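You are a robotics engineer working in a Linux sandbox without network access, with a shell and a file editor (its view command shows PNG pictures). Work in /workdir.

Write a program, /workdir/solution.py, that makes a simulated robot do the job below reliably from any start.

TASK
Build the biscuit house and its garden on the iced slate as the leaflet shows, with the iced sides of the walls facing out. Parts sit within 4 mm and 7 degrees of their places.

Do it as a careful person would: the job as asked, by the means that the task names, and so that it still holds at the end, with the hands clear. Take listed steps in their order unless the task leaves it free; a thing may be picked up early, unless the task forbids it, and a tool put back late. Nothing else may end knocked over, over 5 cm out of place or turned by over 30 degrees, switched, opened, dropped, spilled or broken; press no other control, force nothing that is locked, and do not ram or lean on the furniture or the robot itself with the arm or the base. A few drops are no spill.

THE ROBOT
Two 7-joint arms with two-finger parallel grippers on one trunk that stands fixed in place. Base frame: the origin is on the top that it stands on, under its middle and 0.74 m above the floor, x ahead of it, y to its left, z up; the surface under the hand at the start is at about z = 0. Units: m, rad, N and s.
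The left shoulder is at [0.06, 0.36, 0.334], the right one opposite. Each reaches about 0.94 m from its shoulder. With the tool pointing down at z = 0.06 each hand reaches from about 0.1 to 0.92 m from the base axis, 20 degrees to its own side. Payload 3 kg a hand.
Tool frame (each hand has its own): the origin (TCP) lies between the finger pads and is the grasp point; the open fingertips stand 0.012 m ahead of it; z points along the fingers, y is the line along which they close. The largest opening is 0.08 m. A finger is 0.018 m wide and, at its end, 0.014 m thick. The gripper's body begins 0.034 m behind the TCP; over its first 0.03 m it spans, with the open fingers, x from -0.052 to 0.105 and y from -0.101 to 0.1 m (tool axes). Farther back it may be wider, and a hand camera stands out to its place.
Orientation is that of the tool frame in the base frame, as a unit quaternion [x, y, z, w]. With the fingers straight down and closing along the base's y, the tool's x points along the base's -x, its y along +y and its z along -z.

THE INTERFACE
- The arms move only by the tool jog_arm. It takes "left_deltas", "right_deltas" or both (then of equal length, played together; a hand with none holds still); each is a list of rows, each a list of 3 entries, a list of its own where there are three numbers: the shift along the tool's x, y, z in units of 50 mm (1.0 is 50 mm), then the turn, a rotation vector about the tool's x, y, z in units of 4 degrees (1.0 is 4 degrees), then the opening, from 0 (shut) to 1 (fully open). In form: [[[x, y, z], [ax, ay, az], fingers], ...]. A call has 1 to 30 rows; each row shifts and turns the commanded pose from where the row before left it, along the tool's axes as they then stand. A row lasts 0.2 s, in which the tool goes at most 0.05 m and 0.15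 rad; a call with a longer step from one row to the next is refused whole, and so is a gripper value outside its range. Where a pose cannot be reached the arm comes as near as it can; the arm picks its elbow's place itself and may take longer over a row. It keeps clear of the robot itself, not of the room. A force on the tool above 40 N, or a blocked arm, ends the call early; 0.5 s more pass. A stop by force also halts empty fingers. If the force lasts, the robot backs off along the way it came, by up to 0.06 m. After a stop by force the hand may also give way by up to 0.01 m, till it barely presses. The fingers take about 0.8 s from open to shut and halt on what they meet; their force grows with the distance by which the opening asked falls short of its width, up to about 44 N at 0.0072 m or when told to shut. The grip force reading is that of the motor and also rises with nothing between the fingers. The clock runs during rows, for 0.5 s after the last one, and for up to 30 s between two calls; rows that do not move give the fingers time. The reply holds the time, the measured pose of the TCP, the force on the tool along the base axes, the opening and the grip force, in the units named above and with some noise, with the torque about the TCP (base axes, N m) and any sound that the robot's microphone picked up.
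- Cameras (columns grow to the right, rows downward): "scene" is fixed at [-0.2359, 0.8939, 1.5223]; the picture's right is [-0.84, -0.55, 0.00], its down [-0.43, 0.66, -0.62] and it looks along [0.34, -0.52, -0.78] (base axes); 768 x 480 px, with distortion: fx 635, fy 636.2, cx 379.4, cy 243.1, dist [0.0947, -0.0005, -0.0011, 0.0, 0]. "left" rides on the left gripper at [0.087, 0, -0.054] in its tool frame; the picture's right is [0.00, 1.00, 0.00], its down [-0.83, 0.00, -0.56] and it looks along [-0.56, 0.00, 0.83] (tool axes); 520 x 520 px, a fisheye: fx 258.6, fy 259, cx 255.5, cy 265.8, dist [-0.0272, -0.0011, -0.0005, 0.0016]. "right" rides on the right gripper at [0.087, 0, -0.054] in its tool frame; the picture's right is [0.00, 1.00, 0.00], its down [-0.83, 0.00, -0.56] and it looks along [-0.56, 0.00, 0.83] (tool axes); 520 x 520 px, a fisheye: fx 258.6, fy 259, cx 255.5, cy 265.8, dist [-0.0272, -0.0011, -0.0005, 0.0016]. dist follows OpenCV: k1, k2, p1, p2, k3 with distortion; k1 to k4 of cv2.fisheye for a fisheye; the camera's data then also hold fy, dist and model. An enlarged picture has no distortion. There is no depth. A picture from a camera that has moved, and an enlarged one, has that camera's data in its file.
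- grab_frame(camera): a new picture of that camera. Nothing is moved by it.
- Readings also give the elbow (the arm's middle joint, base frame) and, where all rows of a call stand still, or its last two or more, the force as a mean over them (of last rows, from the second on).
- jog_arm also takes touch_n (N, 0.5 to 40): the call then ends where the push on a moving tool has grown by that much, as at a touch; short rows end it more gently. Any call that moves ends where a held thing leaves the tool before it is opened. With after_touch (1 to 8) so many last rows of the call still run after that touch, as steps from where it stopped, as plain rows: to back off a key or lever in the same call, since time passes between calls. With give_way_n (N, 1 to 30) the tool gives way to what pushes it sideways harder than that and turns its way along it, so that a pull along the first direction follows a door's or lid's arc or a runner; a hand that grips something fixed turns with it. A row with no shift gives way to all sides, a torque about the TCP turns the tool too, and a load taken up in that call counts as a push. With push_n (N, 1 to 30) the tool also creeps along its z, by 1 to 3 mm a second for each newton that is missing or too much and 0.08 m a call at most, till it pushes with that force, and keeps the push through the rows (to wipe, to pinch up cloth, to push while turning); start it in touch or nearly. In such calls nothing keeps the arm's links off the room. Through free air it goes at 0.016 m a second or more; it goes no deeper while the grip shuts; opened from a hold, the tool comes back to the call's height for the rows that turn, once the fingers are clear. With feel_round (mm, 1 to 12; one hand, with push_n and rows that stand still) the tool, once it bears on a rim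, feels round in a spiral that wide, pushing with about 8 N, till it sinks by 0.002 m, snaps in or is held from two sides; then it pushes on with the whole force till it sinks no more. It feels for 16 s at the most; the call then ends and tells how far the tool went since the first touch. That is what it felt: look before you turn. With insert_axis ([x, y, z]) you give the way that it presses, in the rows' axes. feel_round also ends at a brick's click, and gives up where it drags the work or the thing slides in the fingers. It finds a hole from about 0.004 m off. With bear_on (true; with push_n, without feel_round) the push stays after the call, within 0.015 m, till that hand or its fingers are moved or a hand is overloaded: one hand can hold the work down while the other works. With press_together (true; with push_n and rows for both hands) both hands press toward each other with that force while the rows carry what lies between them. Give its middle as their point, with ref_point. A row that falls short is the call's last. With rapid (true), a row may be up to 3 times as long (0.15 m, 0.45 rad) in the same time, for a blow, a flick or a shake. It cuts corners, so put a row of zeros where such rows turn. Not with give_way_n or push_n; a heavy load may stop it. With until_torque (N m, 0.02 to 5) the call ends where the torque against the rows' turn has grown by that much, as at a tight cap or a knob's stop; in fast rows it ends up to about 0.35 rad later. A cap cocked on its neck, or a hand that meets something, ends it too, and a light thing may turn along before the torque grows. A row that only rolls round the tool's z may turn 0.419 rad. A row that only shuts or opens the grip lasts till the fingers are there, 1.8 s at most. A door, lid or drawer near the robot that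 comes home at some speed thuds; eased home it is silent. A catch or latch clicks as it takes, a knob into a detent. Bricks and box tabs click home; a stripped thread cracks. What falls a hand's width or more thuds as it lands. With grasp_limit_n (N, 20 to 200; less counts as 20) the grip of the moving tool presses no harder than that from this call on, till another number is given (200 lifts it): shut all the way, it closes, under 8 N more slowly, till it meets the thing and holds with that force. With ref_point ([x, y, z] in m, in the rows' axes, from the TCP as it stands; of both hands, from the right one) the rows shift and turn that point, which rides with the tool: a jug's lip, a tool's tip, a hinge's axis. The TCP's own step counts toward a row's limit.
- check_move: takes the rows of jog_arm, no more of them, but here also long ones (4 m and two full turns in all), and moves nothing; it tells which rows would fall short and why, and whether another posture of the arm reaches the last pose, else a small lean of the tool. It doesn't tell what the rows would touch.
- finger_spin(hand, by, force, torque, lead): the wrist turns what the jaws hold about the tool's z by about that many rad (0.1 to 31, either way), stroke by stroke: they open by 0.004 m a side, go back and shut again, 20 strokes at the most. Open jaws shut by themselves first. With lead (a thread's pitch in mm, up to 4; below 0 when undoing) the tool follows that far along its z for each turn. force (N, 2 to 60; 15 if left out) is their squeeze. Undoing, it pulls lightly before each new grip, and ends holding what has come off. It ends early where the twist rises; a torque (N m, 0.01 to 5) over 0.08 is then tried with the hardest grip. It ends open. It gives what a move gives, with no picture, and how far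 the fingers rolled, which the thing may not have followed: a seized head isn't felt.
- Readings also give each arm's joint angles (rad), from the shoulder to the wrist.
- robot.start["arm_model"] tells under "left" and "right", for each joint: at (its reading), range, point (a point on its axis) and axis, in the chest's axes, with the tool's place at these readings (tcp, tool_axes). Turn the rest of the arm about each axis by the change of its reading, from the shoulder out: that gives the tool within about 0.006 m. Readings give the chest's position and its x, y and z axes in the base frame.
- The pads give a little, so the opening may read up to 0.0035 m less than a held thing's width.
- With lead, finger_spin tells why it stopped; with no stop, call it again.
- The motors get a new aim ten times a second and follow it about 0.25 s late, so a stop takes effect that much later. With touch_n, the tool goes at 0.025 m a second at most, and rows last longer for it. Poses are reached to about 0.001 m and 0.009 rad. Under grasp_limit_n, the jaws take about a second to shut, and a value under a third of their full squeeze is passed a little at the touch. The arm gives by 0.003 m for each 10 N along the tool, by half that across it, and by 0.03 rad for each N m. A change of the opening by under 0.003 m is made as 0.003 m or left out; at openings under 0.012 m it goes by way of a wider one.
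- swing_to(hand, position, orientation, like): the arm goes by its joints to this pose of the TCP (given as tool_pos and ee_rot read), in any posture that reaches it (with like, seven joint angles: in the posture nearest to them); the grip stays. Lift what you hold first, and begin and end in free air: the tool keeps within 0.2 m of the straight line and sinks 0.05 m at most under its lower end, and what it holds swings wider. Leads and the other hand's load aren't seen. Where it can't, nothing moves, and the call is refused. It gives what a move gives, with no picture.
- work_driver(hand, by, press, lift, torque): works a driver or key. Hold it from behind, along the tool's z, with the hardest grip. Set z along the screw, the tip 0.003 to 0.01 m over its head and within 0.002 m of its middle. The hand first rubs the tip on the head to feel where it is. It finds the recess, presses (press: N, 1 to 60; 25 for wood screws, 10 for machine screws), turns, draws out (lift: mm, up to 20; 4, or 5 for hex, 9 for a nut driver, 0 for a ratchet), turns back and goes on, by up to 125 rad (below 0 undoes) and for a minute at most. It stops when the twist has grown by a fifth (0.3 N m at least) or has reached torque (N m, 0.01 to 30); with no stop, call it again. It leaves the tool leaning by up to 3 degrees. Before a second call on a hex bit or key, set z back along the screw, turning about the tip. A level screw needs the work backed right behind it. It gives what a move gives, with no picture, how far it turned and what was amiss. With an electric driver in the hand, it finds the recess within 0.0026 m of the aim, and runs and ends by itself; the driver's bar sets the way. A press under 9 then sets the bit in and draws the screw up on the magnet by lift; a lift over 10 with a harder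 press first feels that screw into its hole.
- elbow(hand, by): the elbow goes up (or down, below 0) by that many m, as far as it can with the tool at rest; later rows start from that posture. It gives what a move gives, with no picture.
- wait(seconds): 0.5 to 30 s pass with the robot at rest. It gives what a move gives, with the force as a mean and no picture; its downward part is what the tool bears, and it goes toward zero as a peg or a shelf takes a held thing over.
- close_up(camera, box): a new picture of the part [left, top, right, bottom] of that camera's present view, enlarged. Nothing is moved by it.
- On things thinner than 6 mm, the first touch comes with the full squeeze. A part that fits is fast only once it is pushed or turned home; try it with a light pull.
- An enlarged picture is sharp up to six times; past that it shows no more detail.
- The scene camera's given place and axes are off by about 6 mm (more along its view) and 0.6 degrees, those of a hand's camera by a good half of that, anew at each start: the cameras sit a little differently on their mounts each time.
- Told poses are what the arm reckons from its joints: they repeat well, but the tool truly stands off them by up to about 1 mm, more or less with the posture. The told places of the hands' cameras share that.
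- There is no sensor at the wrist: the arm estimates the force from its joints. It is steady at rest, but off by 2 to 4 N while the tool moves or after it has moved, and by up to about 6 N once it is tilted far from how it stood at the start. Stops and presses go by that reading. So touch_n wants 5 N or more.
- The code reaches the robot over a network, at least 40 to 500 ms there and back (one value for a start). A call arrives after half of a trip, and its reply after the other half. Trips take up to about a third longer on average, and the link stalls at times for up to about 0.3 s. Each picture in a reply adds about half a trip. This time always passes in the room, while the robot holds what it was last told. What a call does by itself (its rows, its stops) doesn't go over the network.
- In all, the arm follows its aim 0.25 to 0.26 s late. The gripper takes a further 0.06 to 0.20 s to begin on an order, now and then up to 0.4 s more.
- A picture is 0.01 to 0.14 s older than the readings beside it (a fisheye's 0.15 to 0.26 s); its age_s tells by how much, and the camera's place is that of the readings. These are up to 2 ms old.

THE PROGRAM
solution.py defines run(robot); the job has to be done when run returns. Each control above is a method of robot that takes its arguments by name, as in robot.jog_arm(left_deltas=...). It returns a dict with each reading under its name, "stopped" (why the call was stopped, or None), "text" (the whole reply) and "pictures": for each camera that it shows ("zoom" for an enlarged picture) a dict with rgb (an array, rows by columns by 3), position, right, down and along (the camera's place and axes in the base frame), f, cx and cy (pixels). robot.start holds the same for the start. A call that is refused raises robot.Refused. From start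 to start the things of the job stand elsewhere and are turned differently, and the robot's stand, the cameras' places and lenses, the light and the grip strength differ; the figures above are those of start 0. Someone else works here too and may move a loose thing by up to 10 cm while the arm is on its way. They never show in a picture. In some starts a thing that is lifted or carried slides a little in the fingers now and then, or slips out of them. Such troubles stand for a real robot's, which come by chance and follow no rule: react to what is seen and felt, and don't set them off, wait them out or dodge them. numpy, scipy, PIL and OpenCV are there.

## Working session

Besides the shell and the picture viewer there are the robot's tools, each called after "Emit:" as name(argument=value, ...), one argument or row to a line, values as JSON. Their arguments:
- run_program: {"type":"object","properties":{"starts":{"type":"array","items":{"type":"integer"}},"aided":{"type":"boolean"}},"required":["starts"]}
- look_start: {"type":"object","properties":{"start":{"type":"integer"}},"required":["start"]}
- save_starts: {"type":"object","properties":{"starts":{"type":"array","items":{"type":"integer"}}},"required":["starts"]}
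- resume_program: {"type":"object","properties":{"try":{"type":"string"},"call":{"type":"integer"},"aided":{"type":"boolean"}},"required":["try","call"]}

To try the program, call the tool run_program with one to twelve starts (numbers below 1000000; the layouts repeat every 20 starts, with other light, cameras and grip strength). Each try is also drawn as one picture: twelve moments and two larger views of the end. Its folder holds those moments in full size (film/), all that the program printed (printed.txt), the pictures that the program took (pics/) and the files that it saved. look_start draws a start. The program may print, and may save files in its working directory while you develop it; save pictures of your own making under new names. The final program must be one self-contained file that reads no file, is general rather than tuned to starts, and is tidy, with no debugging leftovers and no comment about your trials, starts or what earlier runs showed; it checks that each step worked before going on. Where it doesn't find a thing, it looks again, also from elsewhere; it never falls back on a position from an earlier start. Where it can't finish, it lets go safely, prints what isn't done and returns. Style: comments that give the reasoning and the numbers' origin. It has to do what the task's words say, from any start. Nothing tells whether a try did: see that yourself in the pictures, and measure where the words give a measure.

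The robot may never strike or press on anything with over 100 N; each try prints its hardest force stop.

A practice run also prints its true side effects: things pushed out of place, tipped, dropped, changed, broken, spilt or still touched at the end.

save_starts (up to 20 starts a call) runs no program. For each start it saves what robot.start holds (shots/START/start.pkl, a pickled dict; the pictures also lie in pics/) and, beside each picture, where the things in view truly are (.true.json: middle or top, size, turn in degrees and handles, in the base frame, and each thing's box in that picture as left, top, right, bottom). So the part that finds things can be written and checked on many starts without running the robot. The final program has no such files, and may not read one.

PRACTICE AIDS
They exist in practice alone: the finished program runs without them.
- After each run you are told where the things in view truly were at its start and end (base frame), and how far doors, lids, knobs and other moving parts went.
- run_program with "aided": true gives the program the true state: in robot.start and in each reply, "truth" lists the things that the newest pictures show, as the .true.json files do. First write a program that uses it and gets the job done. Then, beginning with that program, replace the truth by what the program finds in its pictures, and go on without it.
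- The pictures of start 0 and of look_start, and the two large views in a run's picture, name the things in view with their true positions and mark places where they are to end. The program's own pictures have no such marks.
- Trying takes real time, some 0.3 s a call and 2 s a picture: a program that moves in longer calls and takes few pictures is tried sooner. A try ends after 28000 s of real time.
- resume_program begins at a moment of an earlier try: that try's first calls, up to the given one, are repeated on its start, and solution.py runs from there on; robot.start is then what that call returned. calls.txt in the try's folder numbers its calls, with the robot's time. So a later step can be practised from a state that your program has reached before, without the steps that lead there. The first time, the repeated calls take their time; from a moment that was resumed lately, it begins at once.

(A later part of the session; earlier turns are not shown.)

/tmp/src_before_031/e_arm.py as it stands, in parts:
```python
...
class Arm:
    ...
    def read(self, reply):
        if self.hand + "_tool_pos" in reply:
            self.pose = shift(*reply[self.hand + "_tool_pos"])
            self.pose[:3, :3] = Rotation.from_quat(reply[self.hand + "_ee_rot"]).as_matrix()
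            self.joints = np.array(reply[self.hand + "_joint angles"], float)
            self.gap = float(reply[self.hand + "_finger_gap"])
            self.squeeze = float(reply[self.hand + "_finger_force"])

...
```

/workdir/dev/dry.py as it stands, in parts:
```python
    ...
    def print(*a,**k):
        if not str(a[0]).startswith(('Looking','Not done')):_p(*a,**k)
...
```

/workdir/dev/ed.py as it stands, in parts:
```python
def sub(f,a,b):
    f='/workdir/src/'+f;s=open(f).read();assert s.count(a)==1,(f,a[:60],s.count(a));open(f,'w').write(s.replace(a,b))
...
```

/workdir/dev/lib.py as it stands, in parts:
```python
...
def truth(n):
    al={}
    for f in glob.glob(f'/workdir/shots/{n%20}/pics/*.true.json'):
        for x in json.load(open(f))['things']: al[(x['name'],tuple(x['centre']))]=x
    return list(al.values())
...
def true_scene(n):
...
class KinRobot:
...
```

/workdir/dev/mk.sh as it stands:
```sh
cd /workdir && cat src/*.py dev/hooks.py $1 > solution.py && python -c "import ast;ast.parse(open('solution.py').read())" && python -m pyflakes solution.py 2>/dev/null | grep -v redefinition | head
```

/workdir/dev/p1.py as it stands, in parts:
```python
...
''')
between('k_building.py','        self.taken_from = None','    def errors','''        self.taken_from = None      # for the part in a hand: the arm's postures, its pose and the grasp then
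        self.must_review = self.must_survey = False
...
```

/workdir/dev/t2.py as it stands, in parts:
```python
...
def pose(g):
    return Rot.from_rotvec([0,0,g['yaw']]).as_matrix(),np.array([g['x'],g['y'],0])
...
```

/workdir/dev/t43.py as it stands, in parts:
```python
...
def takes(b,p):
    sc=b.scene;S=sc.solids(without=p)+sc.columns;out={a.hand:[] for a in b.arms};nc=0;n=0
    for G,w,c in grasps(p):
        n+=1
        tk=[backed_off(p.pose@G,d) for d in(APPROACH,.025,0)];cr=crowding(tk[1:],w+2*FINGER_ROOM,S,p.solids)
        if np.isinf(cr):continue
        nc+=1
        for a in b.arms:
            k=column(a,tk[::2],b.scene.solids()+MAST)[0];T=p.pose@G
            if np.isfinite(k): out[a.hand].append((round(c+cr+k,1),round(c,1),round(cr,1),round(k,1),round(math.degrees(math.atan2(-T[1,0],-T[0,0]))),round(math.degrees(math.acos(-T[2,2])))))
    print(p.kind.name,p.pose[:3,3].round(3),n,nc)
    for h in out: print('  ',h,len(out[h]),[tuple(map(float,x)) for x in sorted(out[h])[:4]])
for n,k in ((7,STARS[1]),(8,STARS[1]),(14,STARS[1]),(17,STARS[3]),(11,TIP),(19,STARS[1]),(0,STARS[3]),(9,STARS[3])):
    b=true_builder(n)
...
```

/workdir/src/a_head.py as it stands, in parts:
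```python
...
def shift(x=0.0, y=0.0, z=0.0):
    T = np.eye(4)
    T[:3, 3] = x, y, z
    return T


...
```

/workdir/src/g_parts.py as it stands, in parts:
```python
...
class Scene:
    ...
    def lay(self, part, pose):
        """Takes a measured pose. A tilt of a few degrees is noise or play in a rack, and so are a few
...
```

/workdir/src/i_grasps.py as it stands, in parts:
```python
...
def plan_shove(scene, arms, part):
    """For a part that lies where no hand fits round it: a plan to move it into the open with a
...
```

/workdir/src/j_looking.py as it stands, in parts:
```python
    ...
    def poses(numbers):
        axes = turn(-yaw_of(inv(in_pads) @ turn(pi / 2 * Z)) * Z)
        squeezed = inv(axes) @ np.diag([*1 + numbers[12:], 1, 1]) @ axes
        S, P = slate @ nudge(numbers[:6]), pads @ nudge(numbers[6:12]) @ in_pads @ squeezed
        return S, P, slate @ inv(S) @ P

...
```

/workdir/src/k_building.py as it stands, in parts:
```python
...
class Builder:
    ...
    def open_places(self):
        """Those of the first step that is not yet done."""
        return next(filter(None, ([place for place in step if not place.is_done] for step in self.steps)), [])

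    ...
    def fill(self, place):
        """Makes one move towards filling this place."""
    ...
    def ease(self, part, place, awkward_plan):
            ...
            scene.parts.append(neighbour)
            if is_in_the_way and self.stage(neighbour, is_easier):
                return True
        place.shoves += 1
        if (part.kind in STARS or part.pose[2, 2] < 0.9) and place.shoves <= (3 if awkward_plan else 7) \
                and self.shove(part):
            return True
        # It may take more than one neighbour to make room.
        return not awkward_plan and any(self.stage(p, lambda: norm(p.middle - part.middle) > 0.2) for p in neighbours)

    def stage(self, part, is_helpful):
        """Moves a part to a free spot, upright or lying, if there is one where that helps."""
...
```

```bash
sleep 100; cat /tmp/e1.txt; cd /workdir; cat src/j_looking.py
```

```text
84 wall [ 365.   22.   43.  -35. -102. -114.]
   SHOVE None
   STAGE snowman left 1.82 [0.27 0.26 0.01] [   3.    0.   41.   -0. -130.    0.]
   t 17
   SHOVE None
   STAGE snowman right 1.42 [0.27 0.26 0.01] [   0.   -1.   40. -151.   87.   13.]
   t 37
   SHOVE None
   STAGE snowman right 1.42 [0.27 0.26 0.01] [   0.   -1.   40. -151.   87.   13.]
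   t 58
   SHOVE None
   STAGE snowman right 1.42 [0.27 0.26 0.01] [   0.   -1.   40. -151.   87.   13.]
   t 77
   SHOVE None
   STAGE snowman right 1.42 [0.27 0.26 0.01] [   0.   -1.   40. -151.   87.   13.]
   t 97
   SHOVE None
   STAGE snowman right 1.42 [0.27 0.26 0.01] [   0.   -1.   40. -151.   87.   13.]
   t 117
88 wall [340. 238.  13.  59.  64.  78.]
   SHOVE [-0.0424  0.0424  0.    ]
   t 19

# ---------------------------------------------------------------- looking

SLATE_CORNERS = lattice([-SLATE_HALF[0], SLATE_HALF[0]], [-SLATE_HALF[1], SLATE_HALF[1]], [0, ICING_TOP])
# The directions from which the left hand surveys its half of the bench; the right one mirrors them:
# target x and y, heading and pitch in degrees, distance.
OVERVIEW = (0.33, 0.0, -30, 78, 0.42)
BENCH_VIEWS = [(0.42, 0.27, 0, 58, 0.34), (0.36, 0.30, 90, 68, 0.36), (0.28, 0.40, -175, 72, 0.36),
               (0.38, 0.38, -80, 72, 0.36)]
GOOD_FIT, POOR_FIT = 0.33, 0.2      # see quality()
# What to expect of the slate in a view, given another one: each posture has its own error.
BETWEEN_POSTURES = [0.002, 0.002, 0.001, radians(0.15), radians(0.15), radians(0.3)]
# The pads fix a part along the line on which they close; it may slide and swivel between them.
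IN_THE_FINGERS = [0.003, 0.001, 0.002, 0.02, 0.1, 0.04]
STAR_GIVE = 0.03        # the share by which a star may be narrower, along that line and across it


def alike(kind):
    """Until their icing has been looked at, the two gables are alike."""
    return DOOR_GABLE if kind is WINDOW_GABLE else kind


def slate_rims(slate):
    """The piped rims of grooves and sockets, which hide the foot of a part."""
    return SLATE_SOLIDS.at(slate).only(slice(1, None))


def fit_held(kind, pose, pads, own, watched, slate, solids, looseness=1.0):
    """Fits a held part and the slate together, in the holding hand's view and the other one's.
    `slate` is as the other hand sees it. Gives the poses of both as the holding arm reckons, and
    how well the views agree with the part's."""
    spreads = np.array(BETWEEN_POSTURES + IN_THE_FINGERS + [STAR_GIVE if kind in STARS else 1e-6] * 2)
    if kind in STARS + [TIP]:
        spreads[11] = 0.15
    elif kind.colours == "biscuit":     # gripped by its faces, it lies flat on the pads
        spreads[[9, 11]] = 0.004
    spreads[6:12] *= looseness
    in_pads, hiding = inv(pads) @ pose, solids + slate_rims(slate)

    def poses(numbers):
        axes = turn(-yaw_of(inv(in_pads) @ turn(pi / 2 * Z)) * Z)
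        squeezed = inv(axes) @ np.diag([*1 + numbers[12:], 1, 1]) @ axes
        S, P = slate @ nudge(numbers[:6]), pads @ nudge(numbers[6:12]) @ in_pads @ squeezed
        return S, P, slate @ inv(S) @ P

    def match(numbers, reach):
        S, P, seen = poses(numbers)
        return [match_slate(own, S, reach, solids + kind.solids.at(P)), match_part(kind, P, own, reach, hiding),
                match_part(kind, seen, watched, reach, hiding)]

    offset = inv(slate) @ fit_slate(own, slate, solids + kind.solids.at(pose))[0]
    numbers = np.r_[offset[:3, 3], rotvec_of(offset), np.zeros(8)]
    numbers[6:] = best_guess(match(numbers, 0.007)[1:], lambda six: poses(np.r_[numbers[:6], six])[1:], spreads[6:])
    for reach in (0.002, 0.0013, 0.001):
        matches = match(numbers, reach)
        numbers = solve(lambda u: np.concatenate([softened(m.misses(T)) for m, T in zip(matches, poses(u))]),
                        spreads, numbers)
    S, P, seen = poses(numbers)
    note("  held", [(len(m.points), float(round(agreement([m], T), 2))) for m, T in zip(matches, (S, P, seen))],
         (numbers * np.array([1000] * 3 + [57.3] * 3 + [1000] * 3 + [57.3] * 3 + [100] * 2)).round(1).tolist())
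    return S, poses(np.r_[numbers[:12], 0, 0])[1], (agreement(matches[1:2], P) + agreement(matches[2:], seen)) / 2


class Lookout:
    """Takes the pictures that tell where things are, and keeps the scene up to date."""

    def __init__(self, arms, pilot):
        self.arms, self.pilot, self.scene = arms, pilot, pilot.scene
        self.is_watched = False

    def aim(self, arm, target, heading, pitch, distance):
        """Brings the camera to see the target from about this direction (in degrees)."""
        choices = [(abs(swerve) / 60 + steeper / 12 + 12 * farther,
                    viewpoint(arm, target, radians(heading + swerve), radians(pitch + steeper), distance + farther))
                   for swerve in (0, 15, -15, 30, -30, 60, -60) for steeper in (0, 8, 16) for farther in (0, 0.05)]
        arm.open_wide()
        if not self.pilot.go_to_one_of(arm, choices):
            return False
        arm.rest()
        return True

    def overview(self, arm):
        x, y, heading, pitch, distance = OVERVIEW
        if not self.aim(arm, np.array([x, y, 0]), heading * arm.side, pitch, distance):
            raise Trouble("the %s hand can't get over the bench" % arm.hand)
        return arm.snap()

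    def bench_views(self, arm, swerve=0):
        views = []
        for x, y, heading, pitch, distance in BENCH_VIEWS:
            target = np.array([x, y * arm.side, 0])
            if self.aim(arm, target, (heading + swerve) * arm.side, pitch, distance):
                views += [arm.snap(), arm.snap(disc(target, 0.17))]
        return views

    def calibrate(self, arm):
        """Calibrates the arm's camera on the slate; gives its views of the bench. Where the
        close views don't agree, the slate was moved in between, and it starts anew."""
        for _ in range(3):
            wide = self.overview(arm)
            slate = spot_slate(wide)
            close = [arm.snap(disc(slate[:3, 3], 0.15)) for heading in (-130, -40, 50)
                     if self.aim(arm, slate[:3, 3], heading * arm.side, 76, 0.33)]
            views = [wide] + self.bench_views(arm)
            slate = calibrate(arm.eye, close + views[:1] + views[1::2], slate)
            agreed = [agreement([match_slate(view, slate, 0.0015, Solids())], slate) for view in close]
            note("calibrated", arm.hand, np.round(agreed, 2), slate[:3, 3].round(4), round(math.degrees(yaw_of(slate)), 2))
            if len(agreed) > 1 and min(agreed) > 0.4:
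                arm.eye.white, self.scene.slate = white_of(close, slate), slate
                return views
        raise Trouble("the slate was not found")

    def free_arms(self):
        return [arm for arm in self.arms if not arm.load]

    def all_bench_views(self, swerve=0):
        return [view for arm in self.free_arms() for view in self.bench_views(arm, swerve)]

    def survey(self, places, views):
        """Finds the boards and the parts for these places anew: where they were before, anywhere
        on the bench, fallen in any way, and at last with more pictures from other sides."""
        scene = self.scene
        scene.read_bench(views)
        before = [part for part in scene.parts if not part.place]
        scene.parts = [part for part in scene.parts if part.place]
        missing, found = [alike(place.kind) for place in places], []

        def look(least, *candidates):
            for part in scene.find(missing, itertools.chain(*candidates), views, least):
                missing.remove(part.kind)
                found.append(part)

        look(GOOD_FIT, [(alike(part.kind), [slightly_turned(part.kind, part.pose)]) for part in before]
             or scene.likely_stances(missing, views))
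        look(0.8 * GOOD_FIT, scene.likely_stances(missing, views), scene.fallen_stances(missing, views))
        if missing:
            views = views + self.all_bench_views(45)
            look(0.85 * POOR_FIT, scene.likely_stances(missing, views), scene.fallen_stances(missing, views),
                 [(alike(p.kind), [slightly_turned(p.kind, scene.slate @ p.pose)]) for p in places[:3]])
        redness = {part: self.face_out(part, views) for part in found if part.kind in (DOOR_GABLE, WALL)}
        gables = sorted((part for part in redness if part.kind is DOOR_GABLE), key=redness.get)
        wanted = [place.kind for place in places]
        if WINDOW_GABLE in wanted and gables and (DOOR_GABLE not in wanted or redness[gables[0]] < 0.05):
            gables[0].kind = WINDOW_GABLE

    def face_out(self, part, views):
        """Turns a biscuit's frame so that the icing is on its -y side; gives the share of red there."""
        solids = self.scene.part_solids(part)
        shares, heights = decoration(part, views, solids)
        for side in (1, -1):
            arm = max(self.free_arms(), key=lambda arm: arm.side * part.middle[1])
            if np.ptp(shares.sum(1)) < 0.04 and self.aim(arm, part.middle, math.degrees(yaw_of(part.pose)) + 90 * side,
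                                                         50, 0.26):
                views = views + [arm.snap(disc(part.middle, 0.08))]
                shares, heights = decoration(part, views, solids)
        note("icing", part.kind.name, shares.round(3).tolist(), (1000 * heights.ravel()).round(1))
        # Where it lies bare side up, the icing is underneath. A wall's windows are above its middle.
        front = np.argmax(shares.sum(1) + 0.025 * part.pose[2, 1] * np.array([0.5, -0.5]))
        part.pose = part.pose @ turn(front * pi * Z)
        if part.kind is WALL and not part.is_upright and heights[front] < 0:
            part.pose = turned(WALL, part.pose, pi * Y)
        return shares[:, 1].max()

    def confirm(self, arm, part):
        """Measures a part from just above its grasp; tells whether it is still there."""
        kind = part.kind
        view = arm.snap(apply(part.pose, kind.mesh.points))
        solids = self.scene.part_solids(part) + kind.rack_under(part.pose)
        pose = search(kind, slightly_turned(kind, part.pose), lattice(steps(0.004, 0.002), steps(0.004, 0.002), [0]),
                      [view], solids)[1]
        tilt = 0.02 if part.is_upright else 0.1
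        # The tip's ribs are too fine for that search to tell how it is turned.
        pose, agreed = max((refine(kind, guess, [view], [0.002, 0.002, 0.0005, tilt, tilt, 0.1], solids)
                            for guess in (slightly_turned(kind, pose) if kind is TIP else [pose])),
                           key=lambda fit: fit[1])
        rating = quality(kind, pose, agreed, [view], solids)
        note(" confirm", kind.name, round(rating, 2), round(agreed, 2), show(inv(part.pose) @ pose))
        keep("confirm", kind, pose, [view], solids)
        if rating > POOR_FIT:
            self.scene.lay(part, pose)
        return rating > POOR_FIT

    def post_watcher(self, arm, goal, postures):
        """Brings the other hand's camera to where it sees a part at its goal, and the slate,
        from another side than the holding hand's camera does."""
        watcher, target = arm.other, goal.middle
        tool = arm.kinematics.forward(postures[-1])[0][0]
        own_sight = unit(target - (tool @ arm.eye.mount)[:3, 3])
        hiding = self.scene.part_solids() + self.scene.room.above(0.03) + arm.bodies(postures[-1]) + MAST
        skin = apply(goal.pose, goal.kind.skin)
        rim = apply(self.scene.slate, slate_edges(Z)[0][::8])
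        choices = []
        for heading, pitch, distance in itertools.product(around(18), (22, 30, 40, 52), (0.32, 0.40, 0.50, 0.62)):
            pose = viewpoint(watcher, target, heading, radians(pitch), distance)
            camera = (pose @ watcher.eye.mount)[:3, 3]
            across = norm(np.cross(own_sight, unit(target - camera)))
            seen = (1 - hiding.hide(camera, skin).mean()) * (1 - hiding.hide(camera, rim).mean())
            cramped = 10 * max(0, 0.2 - pose[0, 3])         # beside the mast
            choices.append((5 * (1 - seen * across) + 3 * distance + abs(pitch - 30) / 100 + cramped, pose))
        watcher.open_wide()
        self.is_watched = self.pilot.go_to_one_of(watcher, choices, union(arm.bodies(joints) for joints in postures))
        note(" watcher", self.is_watched, show(inv(shift(*target)) @ shift(*watcher.pose[:3, 3])))
        watcher.rest()

    def both_views(self, arm, part):
        """The hand's own view and the watcher's, with the slate as the watcher sees it. Where the
        other hand has found no place to watch from, the own camera stands in for it."""
        scene, watcher = self.scene, arm.other if self.is_watched else arm
        watched = watcher.snap(np.r_[apply(scene.slate, SLATE_CORNERS), apply(part.pose, part.kind.skin)])
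        slate, agreed = fit_slate(watched, scene.slate, scene.part_solids(part) + part.solids)
        note("  slate", round(agreed, 2), show(inv(scene.slate) @ slate))
        if agreed < 0.35:
            keep("lost", part.kind, scene.slate, [watched], scene.part_solids(part) + part.solids)
            raise Trouble("the slate is not where it was")
        return arm.snap(), watched, slate

    def gauge(self, arm, is_known=True):
        """Measures where the part sits in the fingers, and where the slate is as this arm reckons.
        Gives both views, brought into line with that. Near its place much of the part is hidden,
        so a grasp that is known already gives way only to a fit that is clearly better."""
        part, kind = arm.load, arm.load.kind
        part.pose, pads = arm.pose @ inv(arm.grasp), arm.pose @ shift(z=PAD_MIDDLE)
        own, watched, seen_slate = self.both_views(arm, part)
        solids = self.scene.part_solids()

        def fit(guess, looseness, best=(None, None, -1)):
            new = fit_held(kind, guess, pads, own, watched, seen_slate, solids, looseness)
            return new if new[2] > best[2] + 0.07 else best

        best = fit(part.pose, 0.25 if is_known else 1)
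        if is_known and best[2] < 0.85:
            best = fit(part.pose, 1, best)
        if best[2] < 0.65:
            # It may have slid, swivelled between the pads or, as a star, turned round its axis.
            poses = [pads @ turn(radians(a) * Y) @ inv(pads) @ part.pose @ turn(radians(b) * Z)
                     for a in range(-30, 31, 6) for b in ((-15, 0, 15, 30) if kind in STARS else (0,))]
            shifts = lattice(steps(0.009, 0.003), [0], np.arange(-0.006, 0.016, 0.003)) @ pads[:3, :3].T
            best = fit(search(kind, poses, shifts, [own, watched], solids + slate_rims(seen_slate))[1], 1, best)
        slate, pose, agreed = best
        if agreed < 0.35 and arm.squeeze < FIRM:
            arm.lose()
        watched.told = slate @ inv(seen_slate) @ watched.told
        keep("gauge", kind, pose, [own, watched], solids + slate_rims(slate))
        self.scene.set_slate(slate)
        if agreed > 0.3:
            part.pose, arm.grasp = pose, inv(pose) @ arm.pose
        return [own, watched]

    def offered(self, giver):
        """The pose of the part in this hand as the other arm sees and reckons it, and that arm's view."""
        kind, view = giver.load.kind, giver.other.snap()
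        pose, agreed = refine(kind, giver.pose @ inv(giver.grasp), [view], [0.003] * 3 + [0.015] * 3, Solids())
        note(" offered", round(agreed, 2), show(giver.grasp @ inv(giver.pose) @ pose))
        keep("offered", kind, pose, [view], Solids())
        return pose, view

    def gauge_aloft(self, arm):
        """Measures a biscuit that is held by its edges, which shows its face to the hand's own camera."""
        view = arm.snap()
        pose, agreed = refine(arm.load.kind, arm.pose @ inv(arm.grasp), [view], [0.003, 0.002, 0.002, 0.1, 0.15, 0.15],
                              Solids(), frame=arm.pose @ shift(z=PAD_END))
        note(" aloft", round(agreed, 2), show(arm.grasp @ inv(arm.pose) @ pose))
        keep("aloft", arm.load.kind, pose, [view], Solids())
        if agreed > 0.4:
            arm.grasp = inv(pose) @ arm.pose

    def is_upside_down(self, arm):
        """Has the other hand look under the wall in this one, for the height of its windows."""
        pose = arm.pose @ inv(arm.grasp)
        self.aim(arm.other, apply(pose, WALL.middle), math.degrees(math.atan2(pose[1, 1], pose[0, 1])), 15, 0.28)
        pose, view = self.offered(arm)
        note(" underneath", decoration(Part(WALL, pose), [view], Solids()))
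        return decoration(Part(WALL, pose), [view], Solids())[1][0] < 0

    def remeasure(self, part, place, views):
        """Fits a part at its place; tells whether it is there. Much of it is hidden there, so the fit
        starts from what the place allows: in a slot, a part can only lean."""
        kind, solids = part.kind, self.scene.part_solids(part) + slate_rims(self.scene.slate)
        seat = min((self.scene.slate @ place.pose @ turn(angle * Z) for angle in kind.turns),
                   key=lambda pose: apart(pose, part.pose)[1])
        spreads = [0.001, 0.0005, 0.0007, 0.04, 0.02, 0.01] if place.is_slot else [0.0015, 0.0015, 0.001, 0.02, 0.02, 0.08]
        pose, agreed = refine(kind, seat, views, spreads, solids, frame=seat @ shift(z=0.005))
        if agreed < 0.8:
            loose = refine(kind, part.pose, views, [0.005] * 3 + [0.1, 0.1, 0.25], solids)
            note("  loose", round(agreed, 2), round(loose[1], 2), show(inv(seat) @ loose[0]))
            pose, agreed = loose if loose[1] > agreed + 0.15 else (pose, agreed)
        note(" remeasure", kind.name, round(agreed, 2), show(inv(seat) @ pose))
        keep("remeasure%d" % (1000 * place.pose[0, 3]), kind, pose, views, solids)
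        if agreed > 0.4:
            part.pose = pose
        return agreed > 0.4

    def inspect(self, arm, part, place):
        """Measures a part that this hand has just let go of; tells whether it is there."""
        own, watched, slate = self.both_views(arm, part)
        watched.told = self.scene.slate @ inv(slate) @ watched.told
        return self.remeasure(part, place, [own, watched])

    def slate_views(self):
        """Close views of the slate from several sides, all brought into line with its pose in the
        scene. If they don't show it where it was, it is looked for from above."""
        scene, arms = self.scene, self.free_arms()
        for _ in range(3):
            fits, corners = [], apply(scene.slate, np.r_[SLATE_CORNERS, SLATE_CORNERS * [0.8, 0.8, 8]])
            for arm, heading in itertools.product(arms, (-130, -40, 30)[:4 - len(arms)]):
                if self.aim(arm, apply(scene.slate, 0.04 * Z), heading * arm.side, 52, 0.33):
                    view = arm.snap(corners)
                    fits.append((view, *fit_slate(view, scene.slate, scene.part_solids())))
            note(" slate views", [round(fit[2], 2) for fit in fits])
            fits = [fit for fit in fits if fit[2] > 0.5]
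            if len(fits) > 1:
                scene.set_slate(planar(*np.mean([fit[1][:2, 3] for fit in fits], 0), 0, yaw_of(fits[0][1])))
                for view, slate, _ in fits:
                    view.told = scene.slate @ inv(slate) @ view.told
                return [fit[0] for fit in fits]
            view = self.overview(arms[0])
            scene.set_slate(spot_slate(view))
            scene.set_slate(fit_slate(view, scene.slate, scene.part_solids())[0])
        raise Trouble("the slate was not found")
```

```bash
cd /workdir && export OMP_NUM_THREADS=1 && cat dev/ed.py && python - <<'E'
import sys;sys.path.insert(0,'dev')
from ed import *
sub('k_building','''        return not awkward_plan and any(self.stage(p, lambda: norm(p.middle - part.middle) > 0.2) for p in neighbours)''',
'''        return not awkward_plan and any(self.stage(p, lambda: norm(p.middle - part.middle) > 0.2)
                                        for p in neighbours if norm(p.middle - part.middle) < 0.19)''')
E
cat > dev/t80.py <<'E'
import sys;sys.path.insert(0,'/workdir/dev')
import lib
from lib import *
out=[]
lib.note=lambda *w:out.append(' '.join(map(str,w[:5]))) if w[0] in('STAGE','DRAW') or w[0]=='PLAN' and w[3]>4 else 0
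lib.show=lambda T:''
def true_builder(n):
    b=Builder(KinRobot(n));t=true_scene(n);t.columns=b.scene.columns;b.scene.__dict__.update(t.__dict__);return b
def mock(b):
    def grip(plan,p):
        b._p=p;b._plan=plan;return True
    def set_down(post,tool): b.scene.lay(b._p,tool@inv(b._plan.grasp))
    def shove(p):
        plan,step=plan_shove(b.scene,b.arms,p)
        out.append('SHOVE %s %s %s'%(p.kind.name,plan and step.round(2)[:2],plan and (round(plan.cost,1),plan.width)))
        if plan:p.pose=shift(*step)@p.pose;b.scene.lay(p,p.pose)
        return bool(plan)
    def draw(p,h): out.append('draw?');return False
    def deliver(plan,place):
        p=b._p;p.pose=b.scene.slate@place.pose;p.place=place;place.part=p;place.is_done=True
    b.grip=grip;b.lift=lambda a:0;b.set_down=set_down;b.shove=shove;b.hand_over=lambda plan,place:plan;b.deliver=deliver;b.draw_out=draw
if __name__=='__main__':
  for n in map(int,sys.argv[1:]):
    b=true_builder(n);mock(b);t=time.time();out.clear()
    for i in range(40):
        if not(pl:=b.open_places()):break
        place=min(pl,key=lambda p:p.is_deferred)
        try:b.fill(place)
        except Trouble as e:
            out.append('T %s'%e);place.is_done=True
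    print(n,round(time.time()-t),'; '.join(out),flush=True)
E
(timeout 570 python dev/t80.py 6 0 1 2 3 4 5 7 8 9 > /tmp/e1.txt 2>&1 &) ; timeout 570 python dev/t80.py 17 10 11 12 13 14 15 16 18 19 > /tmp/e2.txt 2>&1; sleep 5; cat /tmp/e1.txt /tmp/e2.txt
```

```text
def sub(f,a,b):
    f='/workdir/src/'+f;s=open(f).read();assert s.count(a)==1,(f,a[:60],s.count(a));open(f,'w').write(s.replace(a,b))
def between(f,a,b,new):
    f='/workdir/src/'+f;s=open(f).read();i=s.index(a);j=s.index(b,i) if b else len(s);open(f,'w').write(s[:i]+new+s[j:])
6 58 draw?; STAGE snowman left 0.98 [ 0.37 -0.42  0.  ]; draw?; T no grasp suits the wafer roll
0 66 draw?; STAGE snowman left 0.58 [0.41 0.5  0.  ]; draw?; PLAN wafer roll left 4.56 ; SHOVE tiny star [0.1 0. ] (np.float64(3.4), 0)
1 45 draw?; PLAN wafer roll left 4.82 ; SHOVE medium star [0.1 0. ] (np.float64(2.0), 0); T no meringue tip was found; PLAN snowman left 4.66 
2 52 draw?; STAGE snowman left 0.53 [0.41 0.5  0.  ]; draw?; PLAN wafer roll left 4.59 
3 50 draw?; STAGE snowman right 1.44 [ 0.45 -0.42  0.  ]; draw?; T no grasp suits the wafer roll
4 261 draw?; STAGE snowman left 1.52 [0.45 0.16 0.  ]; draw?; STAGE snowman left 0.4 [0.45 0.16 0.  ]; draw?; STAGE snowman left 0.4 [0.45 0.16 0.  ]; draw?; STAGE snowman left 0.4 [0.45 0.16 0.  ]; draw?; STAGE snowman left 0.4 [0.45 0.16 0.  ]; draw?; STAGE snowman left 0.4 [0.45 0.16 0.  ]; draw?; STAGE snowman left 0.4 [0.45 0.16 0.  ]; draw?; STAGE snowman left 0.4 [0.45 0.16 0.  ]; draw?; STAGE snowman left 0.4 [0.45 0.16 0.  ]; draw?; STAGE snowman left 0.4 [0.45 0.16 0.  ]; draw?; STAGE snowman left 0.4 [0.45 0.16 0.  ]; draw?; STAGE snowman left 0.4 [0.45 0.16 0.  ]; draw?; STAGE snowman left 0.4 [0.45 0.16 0.  ]; draw?; STAGE snowman left 0.4 [0.45 0.16 0.  ]; draw?; STAGE snowman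 left 0.4 [0.45 0.16 0.  ]; draw?; STAGE snowman left 0.4 [0.45 0.16 0.  ]; draw?; STAGE snowman left 0.4 [0.45 0.16 0.  ]; draw?; STAGE snowman left 0.4 [0.45 0.16 0.  ]; draw?; STAGE snowman left 0.4 [0.45 0.16 0.  ]; draw?; STAGE snowman left 0.4 [0.45 0.16 0.  ]; draw?; STAGE snowman left 0.4 [0.45 0.16 0.  ]; draw?; STAGE snowman left 0.4 [0.45 0.16 0.  ]; draw?; STAGE snowman left 0.4 [0.45 0.16 0.  ]; draw?; STAGE snowman left 0.4 [0.45 0.16 0.  ]; draw?; STAGE snowman left 0.4 [0.45 0.16 0.  ]; draw?; STAGE snowman left 0.4 [0.45 0.16 0.  ]; draw?; STAGE snowman left 0.4 [0.45 0.16 0.  ]; draw?; STAGE snowman left 0.4 [0.45 0.16 0.  ]; draw?; STAGE snowman left 0.4 [0.45 0.16 0.  ]; draw?; STAGE snowman left 0.4 [0.45 0.16 0.  ]; draw?; STAGE snowman left 0.4 [0.45 0.16 0.  ]; draw?; STAGE snowman left 0.4 [0.45 0.16 0.  ]; draw?; STAGE snowman left 0.4 [0.45 0.16 0.  ]; draw?; STAGE snowman left 0.4 [0.45 0.16 0.  ]
17 143 draw?; STAGE snowman left 1.98 [0.37 0.5  0.  ]; draw?; T no grasp suits the wafer roll; SHOVE medium star [ 0.04 -0.04] (np.float64(2.0), 0); STAGE meringue tip right 1.4 [0.23 0.16 0.01]; SHOVE small star [ 0.08 -0.13] (np.float64(1.5), 0); SHOVE tiny star [0.1 0. ] (np.float64(1.2), 0)
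10 69 draw?; STAGE snowman right 0.29 [ 0.43 -0.06  0.  ]; draw?; T no grasp suits the wafer roll; SHOVE tiny star [0.1 0. ] (np.float64(2.3), 0); PLAN fence right 4.82 
11 108 draw?; PLAN wafer roll left 4.64 ; SHOVE large star [0.03 0.  ] (np.float64(1.0), 0); PLAN large star left 4.22 ; SHOVE tiny star [0.06 0.02] (np.float64(1.4), 0); SHOVE meringue tip None None; T no grasp suits the meringue tip
12 76 PLAN wafer roll left 4.02 ; SHOVE medium star [0.06 0.  ] (np.float64(1.7), 0); SHOVE medium star [0.03 0.01] (np.float64(1.2), 0); STAGE meringue tip left 2.11 [0.29 0.5  0.  ]
13 60 draw?; STAGE snowman left 0.8 [ 0.39 -0.34  0.01]; draw?; T no grasp suits the wafer roll; STAGE meringue tip left 2.96 [ 0.25 -0.22  0.01]Traceback (most recent call last):
  File "<stdin>", line 3, in <module>
  File "/workdir/dev/ed.py", line 2, in sub
    f='/workdir/src/'+f;s=open(f).read();assert s.count(a)==1,(f,a[:60],s.count(a));open(f,'w').write(s.replace(a,b))
                          ~~~~^^^
FileNotFoundError: [Errno 2] No such file or directory: '/workdir/src/k_building'
```

```bash
cd /workdir && export OMP_NUM_THREADS=1 && python - <<'E'
import sys;sys.path.insert(0,'dev')
from ed import *
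sub('k_building.py','''        return not awkward_plan and any(self.stage(p, lambda: norm(p.middle - part.middle) > 0.2) for p in neighbours)''',
'''        return not awkward_plan and any(self.stage(p, lambda: norm(p.middle - part.middle) > 0.2)
                                        for p in neighbours if norm(p.middle - part.middle) < 0.19)''')
s=open('dev/t80.py').read()
s=s.replace(";b.draw_out=draw","""
    for a in b.arms:
        def move(*poses,a=a,**k): a.pose=poses[-1];return True
        a.move=move
    def let_go(arm,o): b.scene.parts.pop()
    b.let_go=let_go""").replace("b._p=p;b._plan=plan;return True","b._p=p;b._plan=plan;plan.arm.pose=p.pose@plan.grasp;plan.arm.grasp=plan.grasp;return True")
s=s.replace("print(n,round(time.time()-t),'; '.join(out),flush=True)","print(n,round(time.time()-t),'; '.join(out).replace('np.float64','')[:500],flush=True)")
open('dev/t80.py','w').write(s)
E
ls -d runs/*_start{11,51,71}; grep -h -i "tip" runs/023_start71/log.txt runs/0*_start51/log.txt | grep -v "^ *[0-9]* fit" | cut -c1-160 | head -20; python - <<'E'
import sys;sys.path.insert(0,'/workdir/dev')
from lib import *
for n in range(20):
    for x in truth(n):
        if x['name']=='meringue tip' and x['tilt']>10: print(n,x)
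E
```

```text
runs/009_start11
runs/021_start51
runs/022_start51
runs/023_start71
runs/025_start51
runs/026_start51
runs/029_start71
 597 == FILL meringue tip clock 989.0 real 2943
 597 STAGE meringue tip right 2.5 [0.29 0.16 0.01] [4.9 -0.0 9.1 -103.2 -0.0 147.4]
 604  confirm meringue tip 0.67 0.9 [-1.2 -0.9 -1.7 -0.5 5.3 -1.6]
 620 SET DOWN meringue tip
 634 == FILL meringue tip clock 1092.1 real 3211
 634 PLAN meringue tip right 3.66 [6.8 -0.0 16.4 -155.9 0.0 90.0]
 641  confirm meringue tip 0.81 0.95 [-0.9 -0.6 0.1 0.8 0.2 0.0]
 669 TROUBLE the fingers did not get hold of the meringue tip
 721 == FILL meringue tip clock 1236.0 real 3524
 721 PLAN meringue tip right 3.24 [6.1 0.0 16.1 0.0 -110.0 0.0]
 726  confirm meringue tip 0.7 0.9 [-1.0 -0.5 0.1 0.5 0.0 1.6]
 763  seated meringue tip [-0.0 0.6 -0.6 0.2 -0.1 0.4]
 768  remeasure meringue tip 0.94 [0.2 0.7 -0.1 0.5 0.0 -0.4]
 768  JUDGE meringue tip [0.7 0.1 -0.1 0.5 -0.2 -67.9] [0.0006 0.0084] True
 892  remeasure meringue tip 0.91 [0.3 0.5 -0.3 -0.4 -0.7 -0.5]
 892  JUDGE meringue tip [0.6 -0.1 -0.3 -0.7 -0.4 -68.0] [0.0007 0.0136] True
 380  confirm meringue tip 0.53 0.77 [-1.1 0.2 -0.1 -0.2 5.6 1.0]
 384  confirm meringue tip 0.53 0.78 [0.3 -0.4 -0.1 -0.1 0.5 1.4]
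 388  confirm meringue tip 0.53 0.77 [-0.0 -0.0 -0.2 0.0 -0.0 1.0]
 392  confirm meringue tip 0.53 0.77 [0.5 0.4 -0.1 0.1 -0.2 1.3]
11 {'name': 'meringue tip', 'centre': [0.447, -0.517, 0.01], 'size': [0.02, 0.02, 0.033], 'yaw': -149.0, 'tilt': 89, 'foot_top_z': [-0.004, 0.023]}
```

```bash
cd /workdir && export OMP_NUM_THREADS=1 && (timeout 570 python dev/t80.py 6 3 4 5 7 8 9 > /tmp/e1.txt 2>&1 &) ; timeout 570 python dev/t80.py 17 10 13 14 15 16 18 19 > /tmp/e2.txt 2>&1; sleep 5; cat /tmp/e1.txt /tmp/e2.txt
```

```text
6 62 STAGE snowman left 0.98 [ 0.37 -0.42  0.  ]; DRAW left 1.98 0.055 
3 46 DRAW left 1.93 0.055 
4 36 DRAW left 1.91 0.055 
5 43 PLAN wafer roll left 4.02 ; SHOVE tiny star [0.1  0.03] ((2.7), 0)
7 45 DRAW left 1.97 0.055 ; SHOVE medium star [0.15 0.  ] ((4.1), 0)
8 68 DRAW left 1.97 0.055 ; SHOVE medium star [0.06 0.  ] ((6.7), 0); SHOVE medium star [0.1  0.03] ((3.3), 0); PLAN medium star left 4.45 
9 54 DRAW left 1.97 0.055 ; SHOVE tiny star [0.09 0.05] ((4.3), 0)
17 175 DRAW left 2.29 -0.055 ; SHOVE medium star [ 0.04 -0.04] ((2.0), 0); STAGE meringue tip right 1.4 [0.23 0.16 0.01]; SHOVE small star [ 0.08 -0.13] ((1.5), 0); SHOVE tiny star [0.1 0. ] ((1.2), 0)
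10 62 DRAW left 1.97 0.055 ; SHOVE tiny star [0.1 0. ] ((2.3), 0); PLAN fence right 4.95 
13 66 STAGE snowman left 0.8 [ 0.39 -0.34  0.01]; DRAW left 1.96 0.055 ; STAGE meringue tip left 2.96 [ 0.25 -0.22  0.01]
14 52 DRAW left 3.4 0.055 ; DRAW left 1.31 0.055 ; SHOVE medium star [0.06 0.  ] ((6.2), 0); SHOVE medium star [0.15 0.  ] ((3.5), 0)
15 49 DRAW left 4.54 0.055 ; DRAW left 1.99 0.055 ; SHOVE small star [0.1  0.03] ((2.3), 0); PLAN small star right 4.14 
16 41 DRAW left 1.97 0.055 
18 71 DRAW left 1.97 0.055 ; SHOVE medium star [0.1 0. ] ((2.1), 0); STAGE meringue tip right 1.2 [ 0.25 -0.16  0.01]
```

```bash
cd /workdir && sh dev/mk.sh && cp -r src /tmp/src_031
```

```text
(no output)
```

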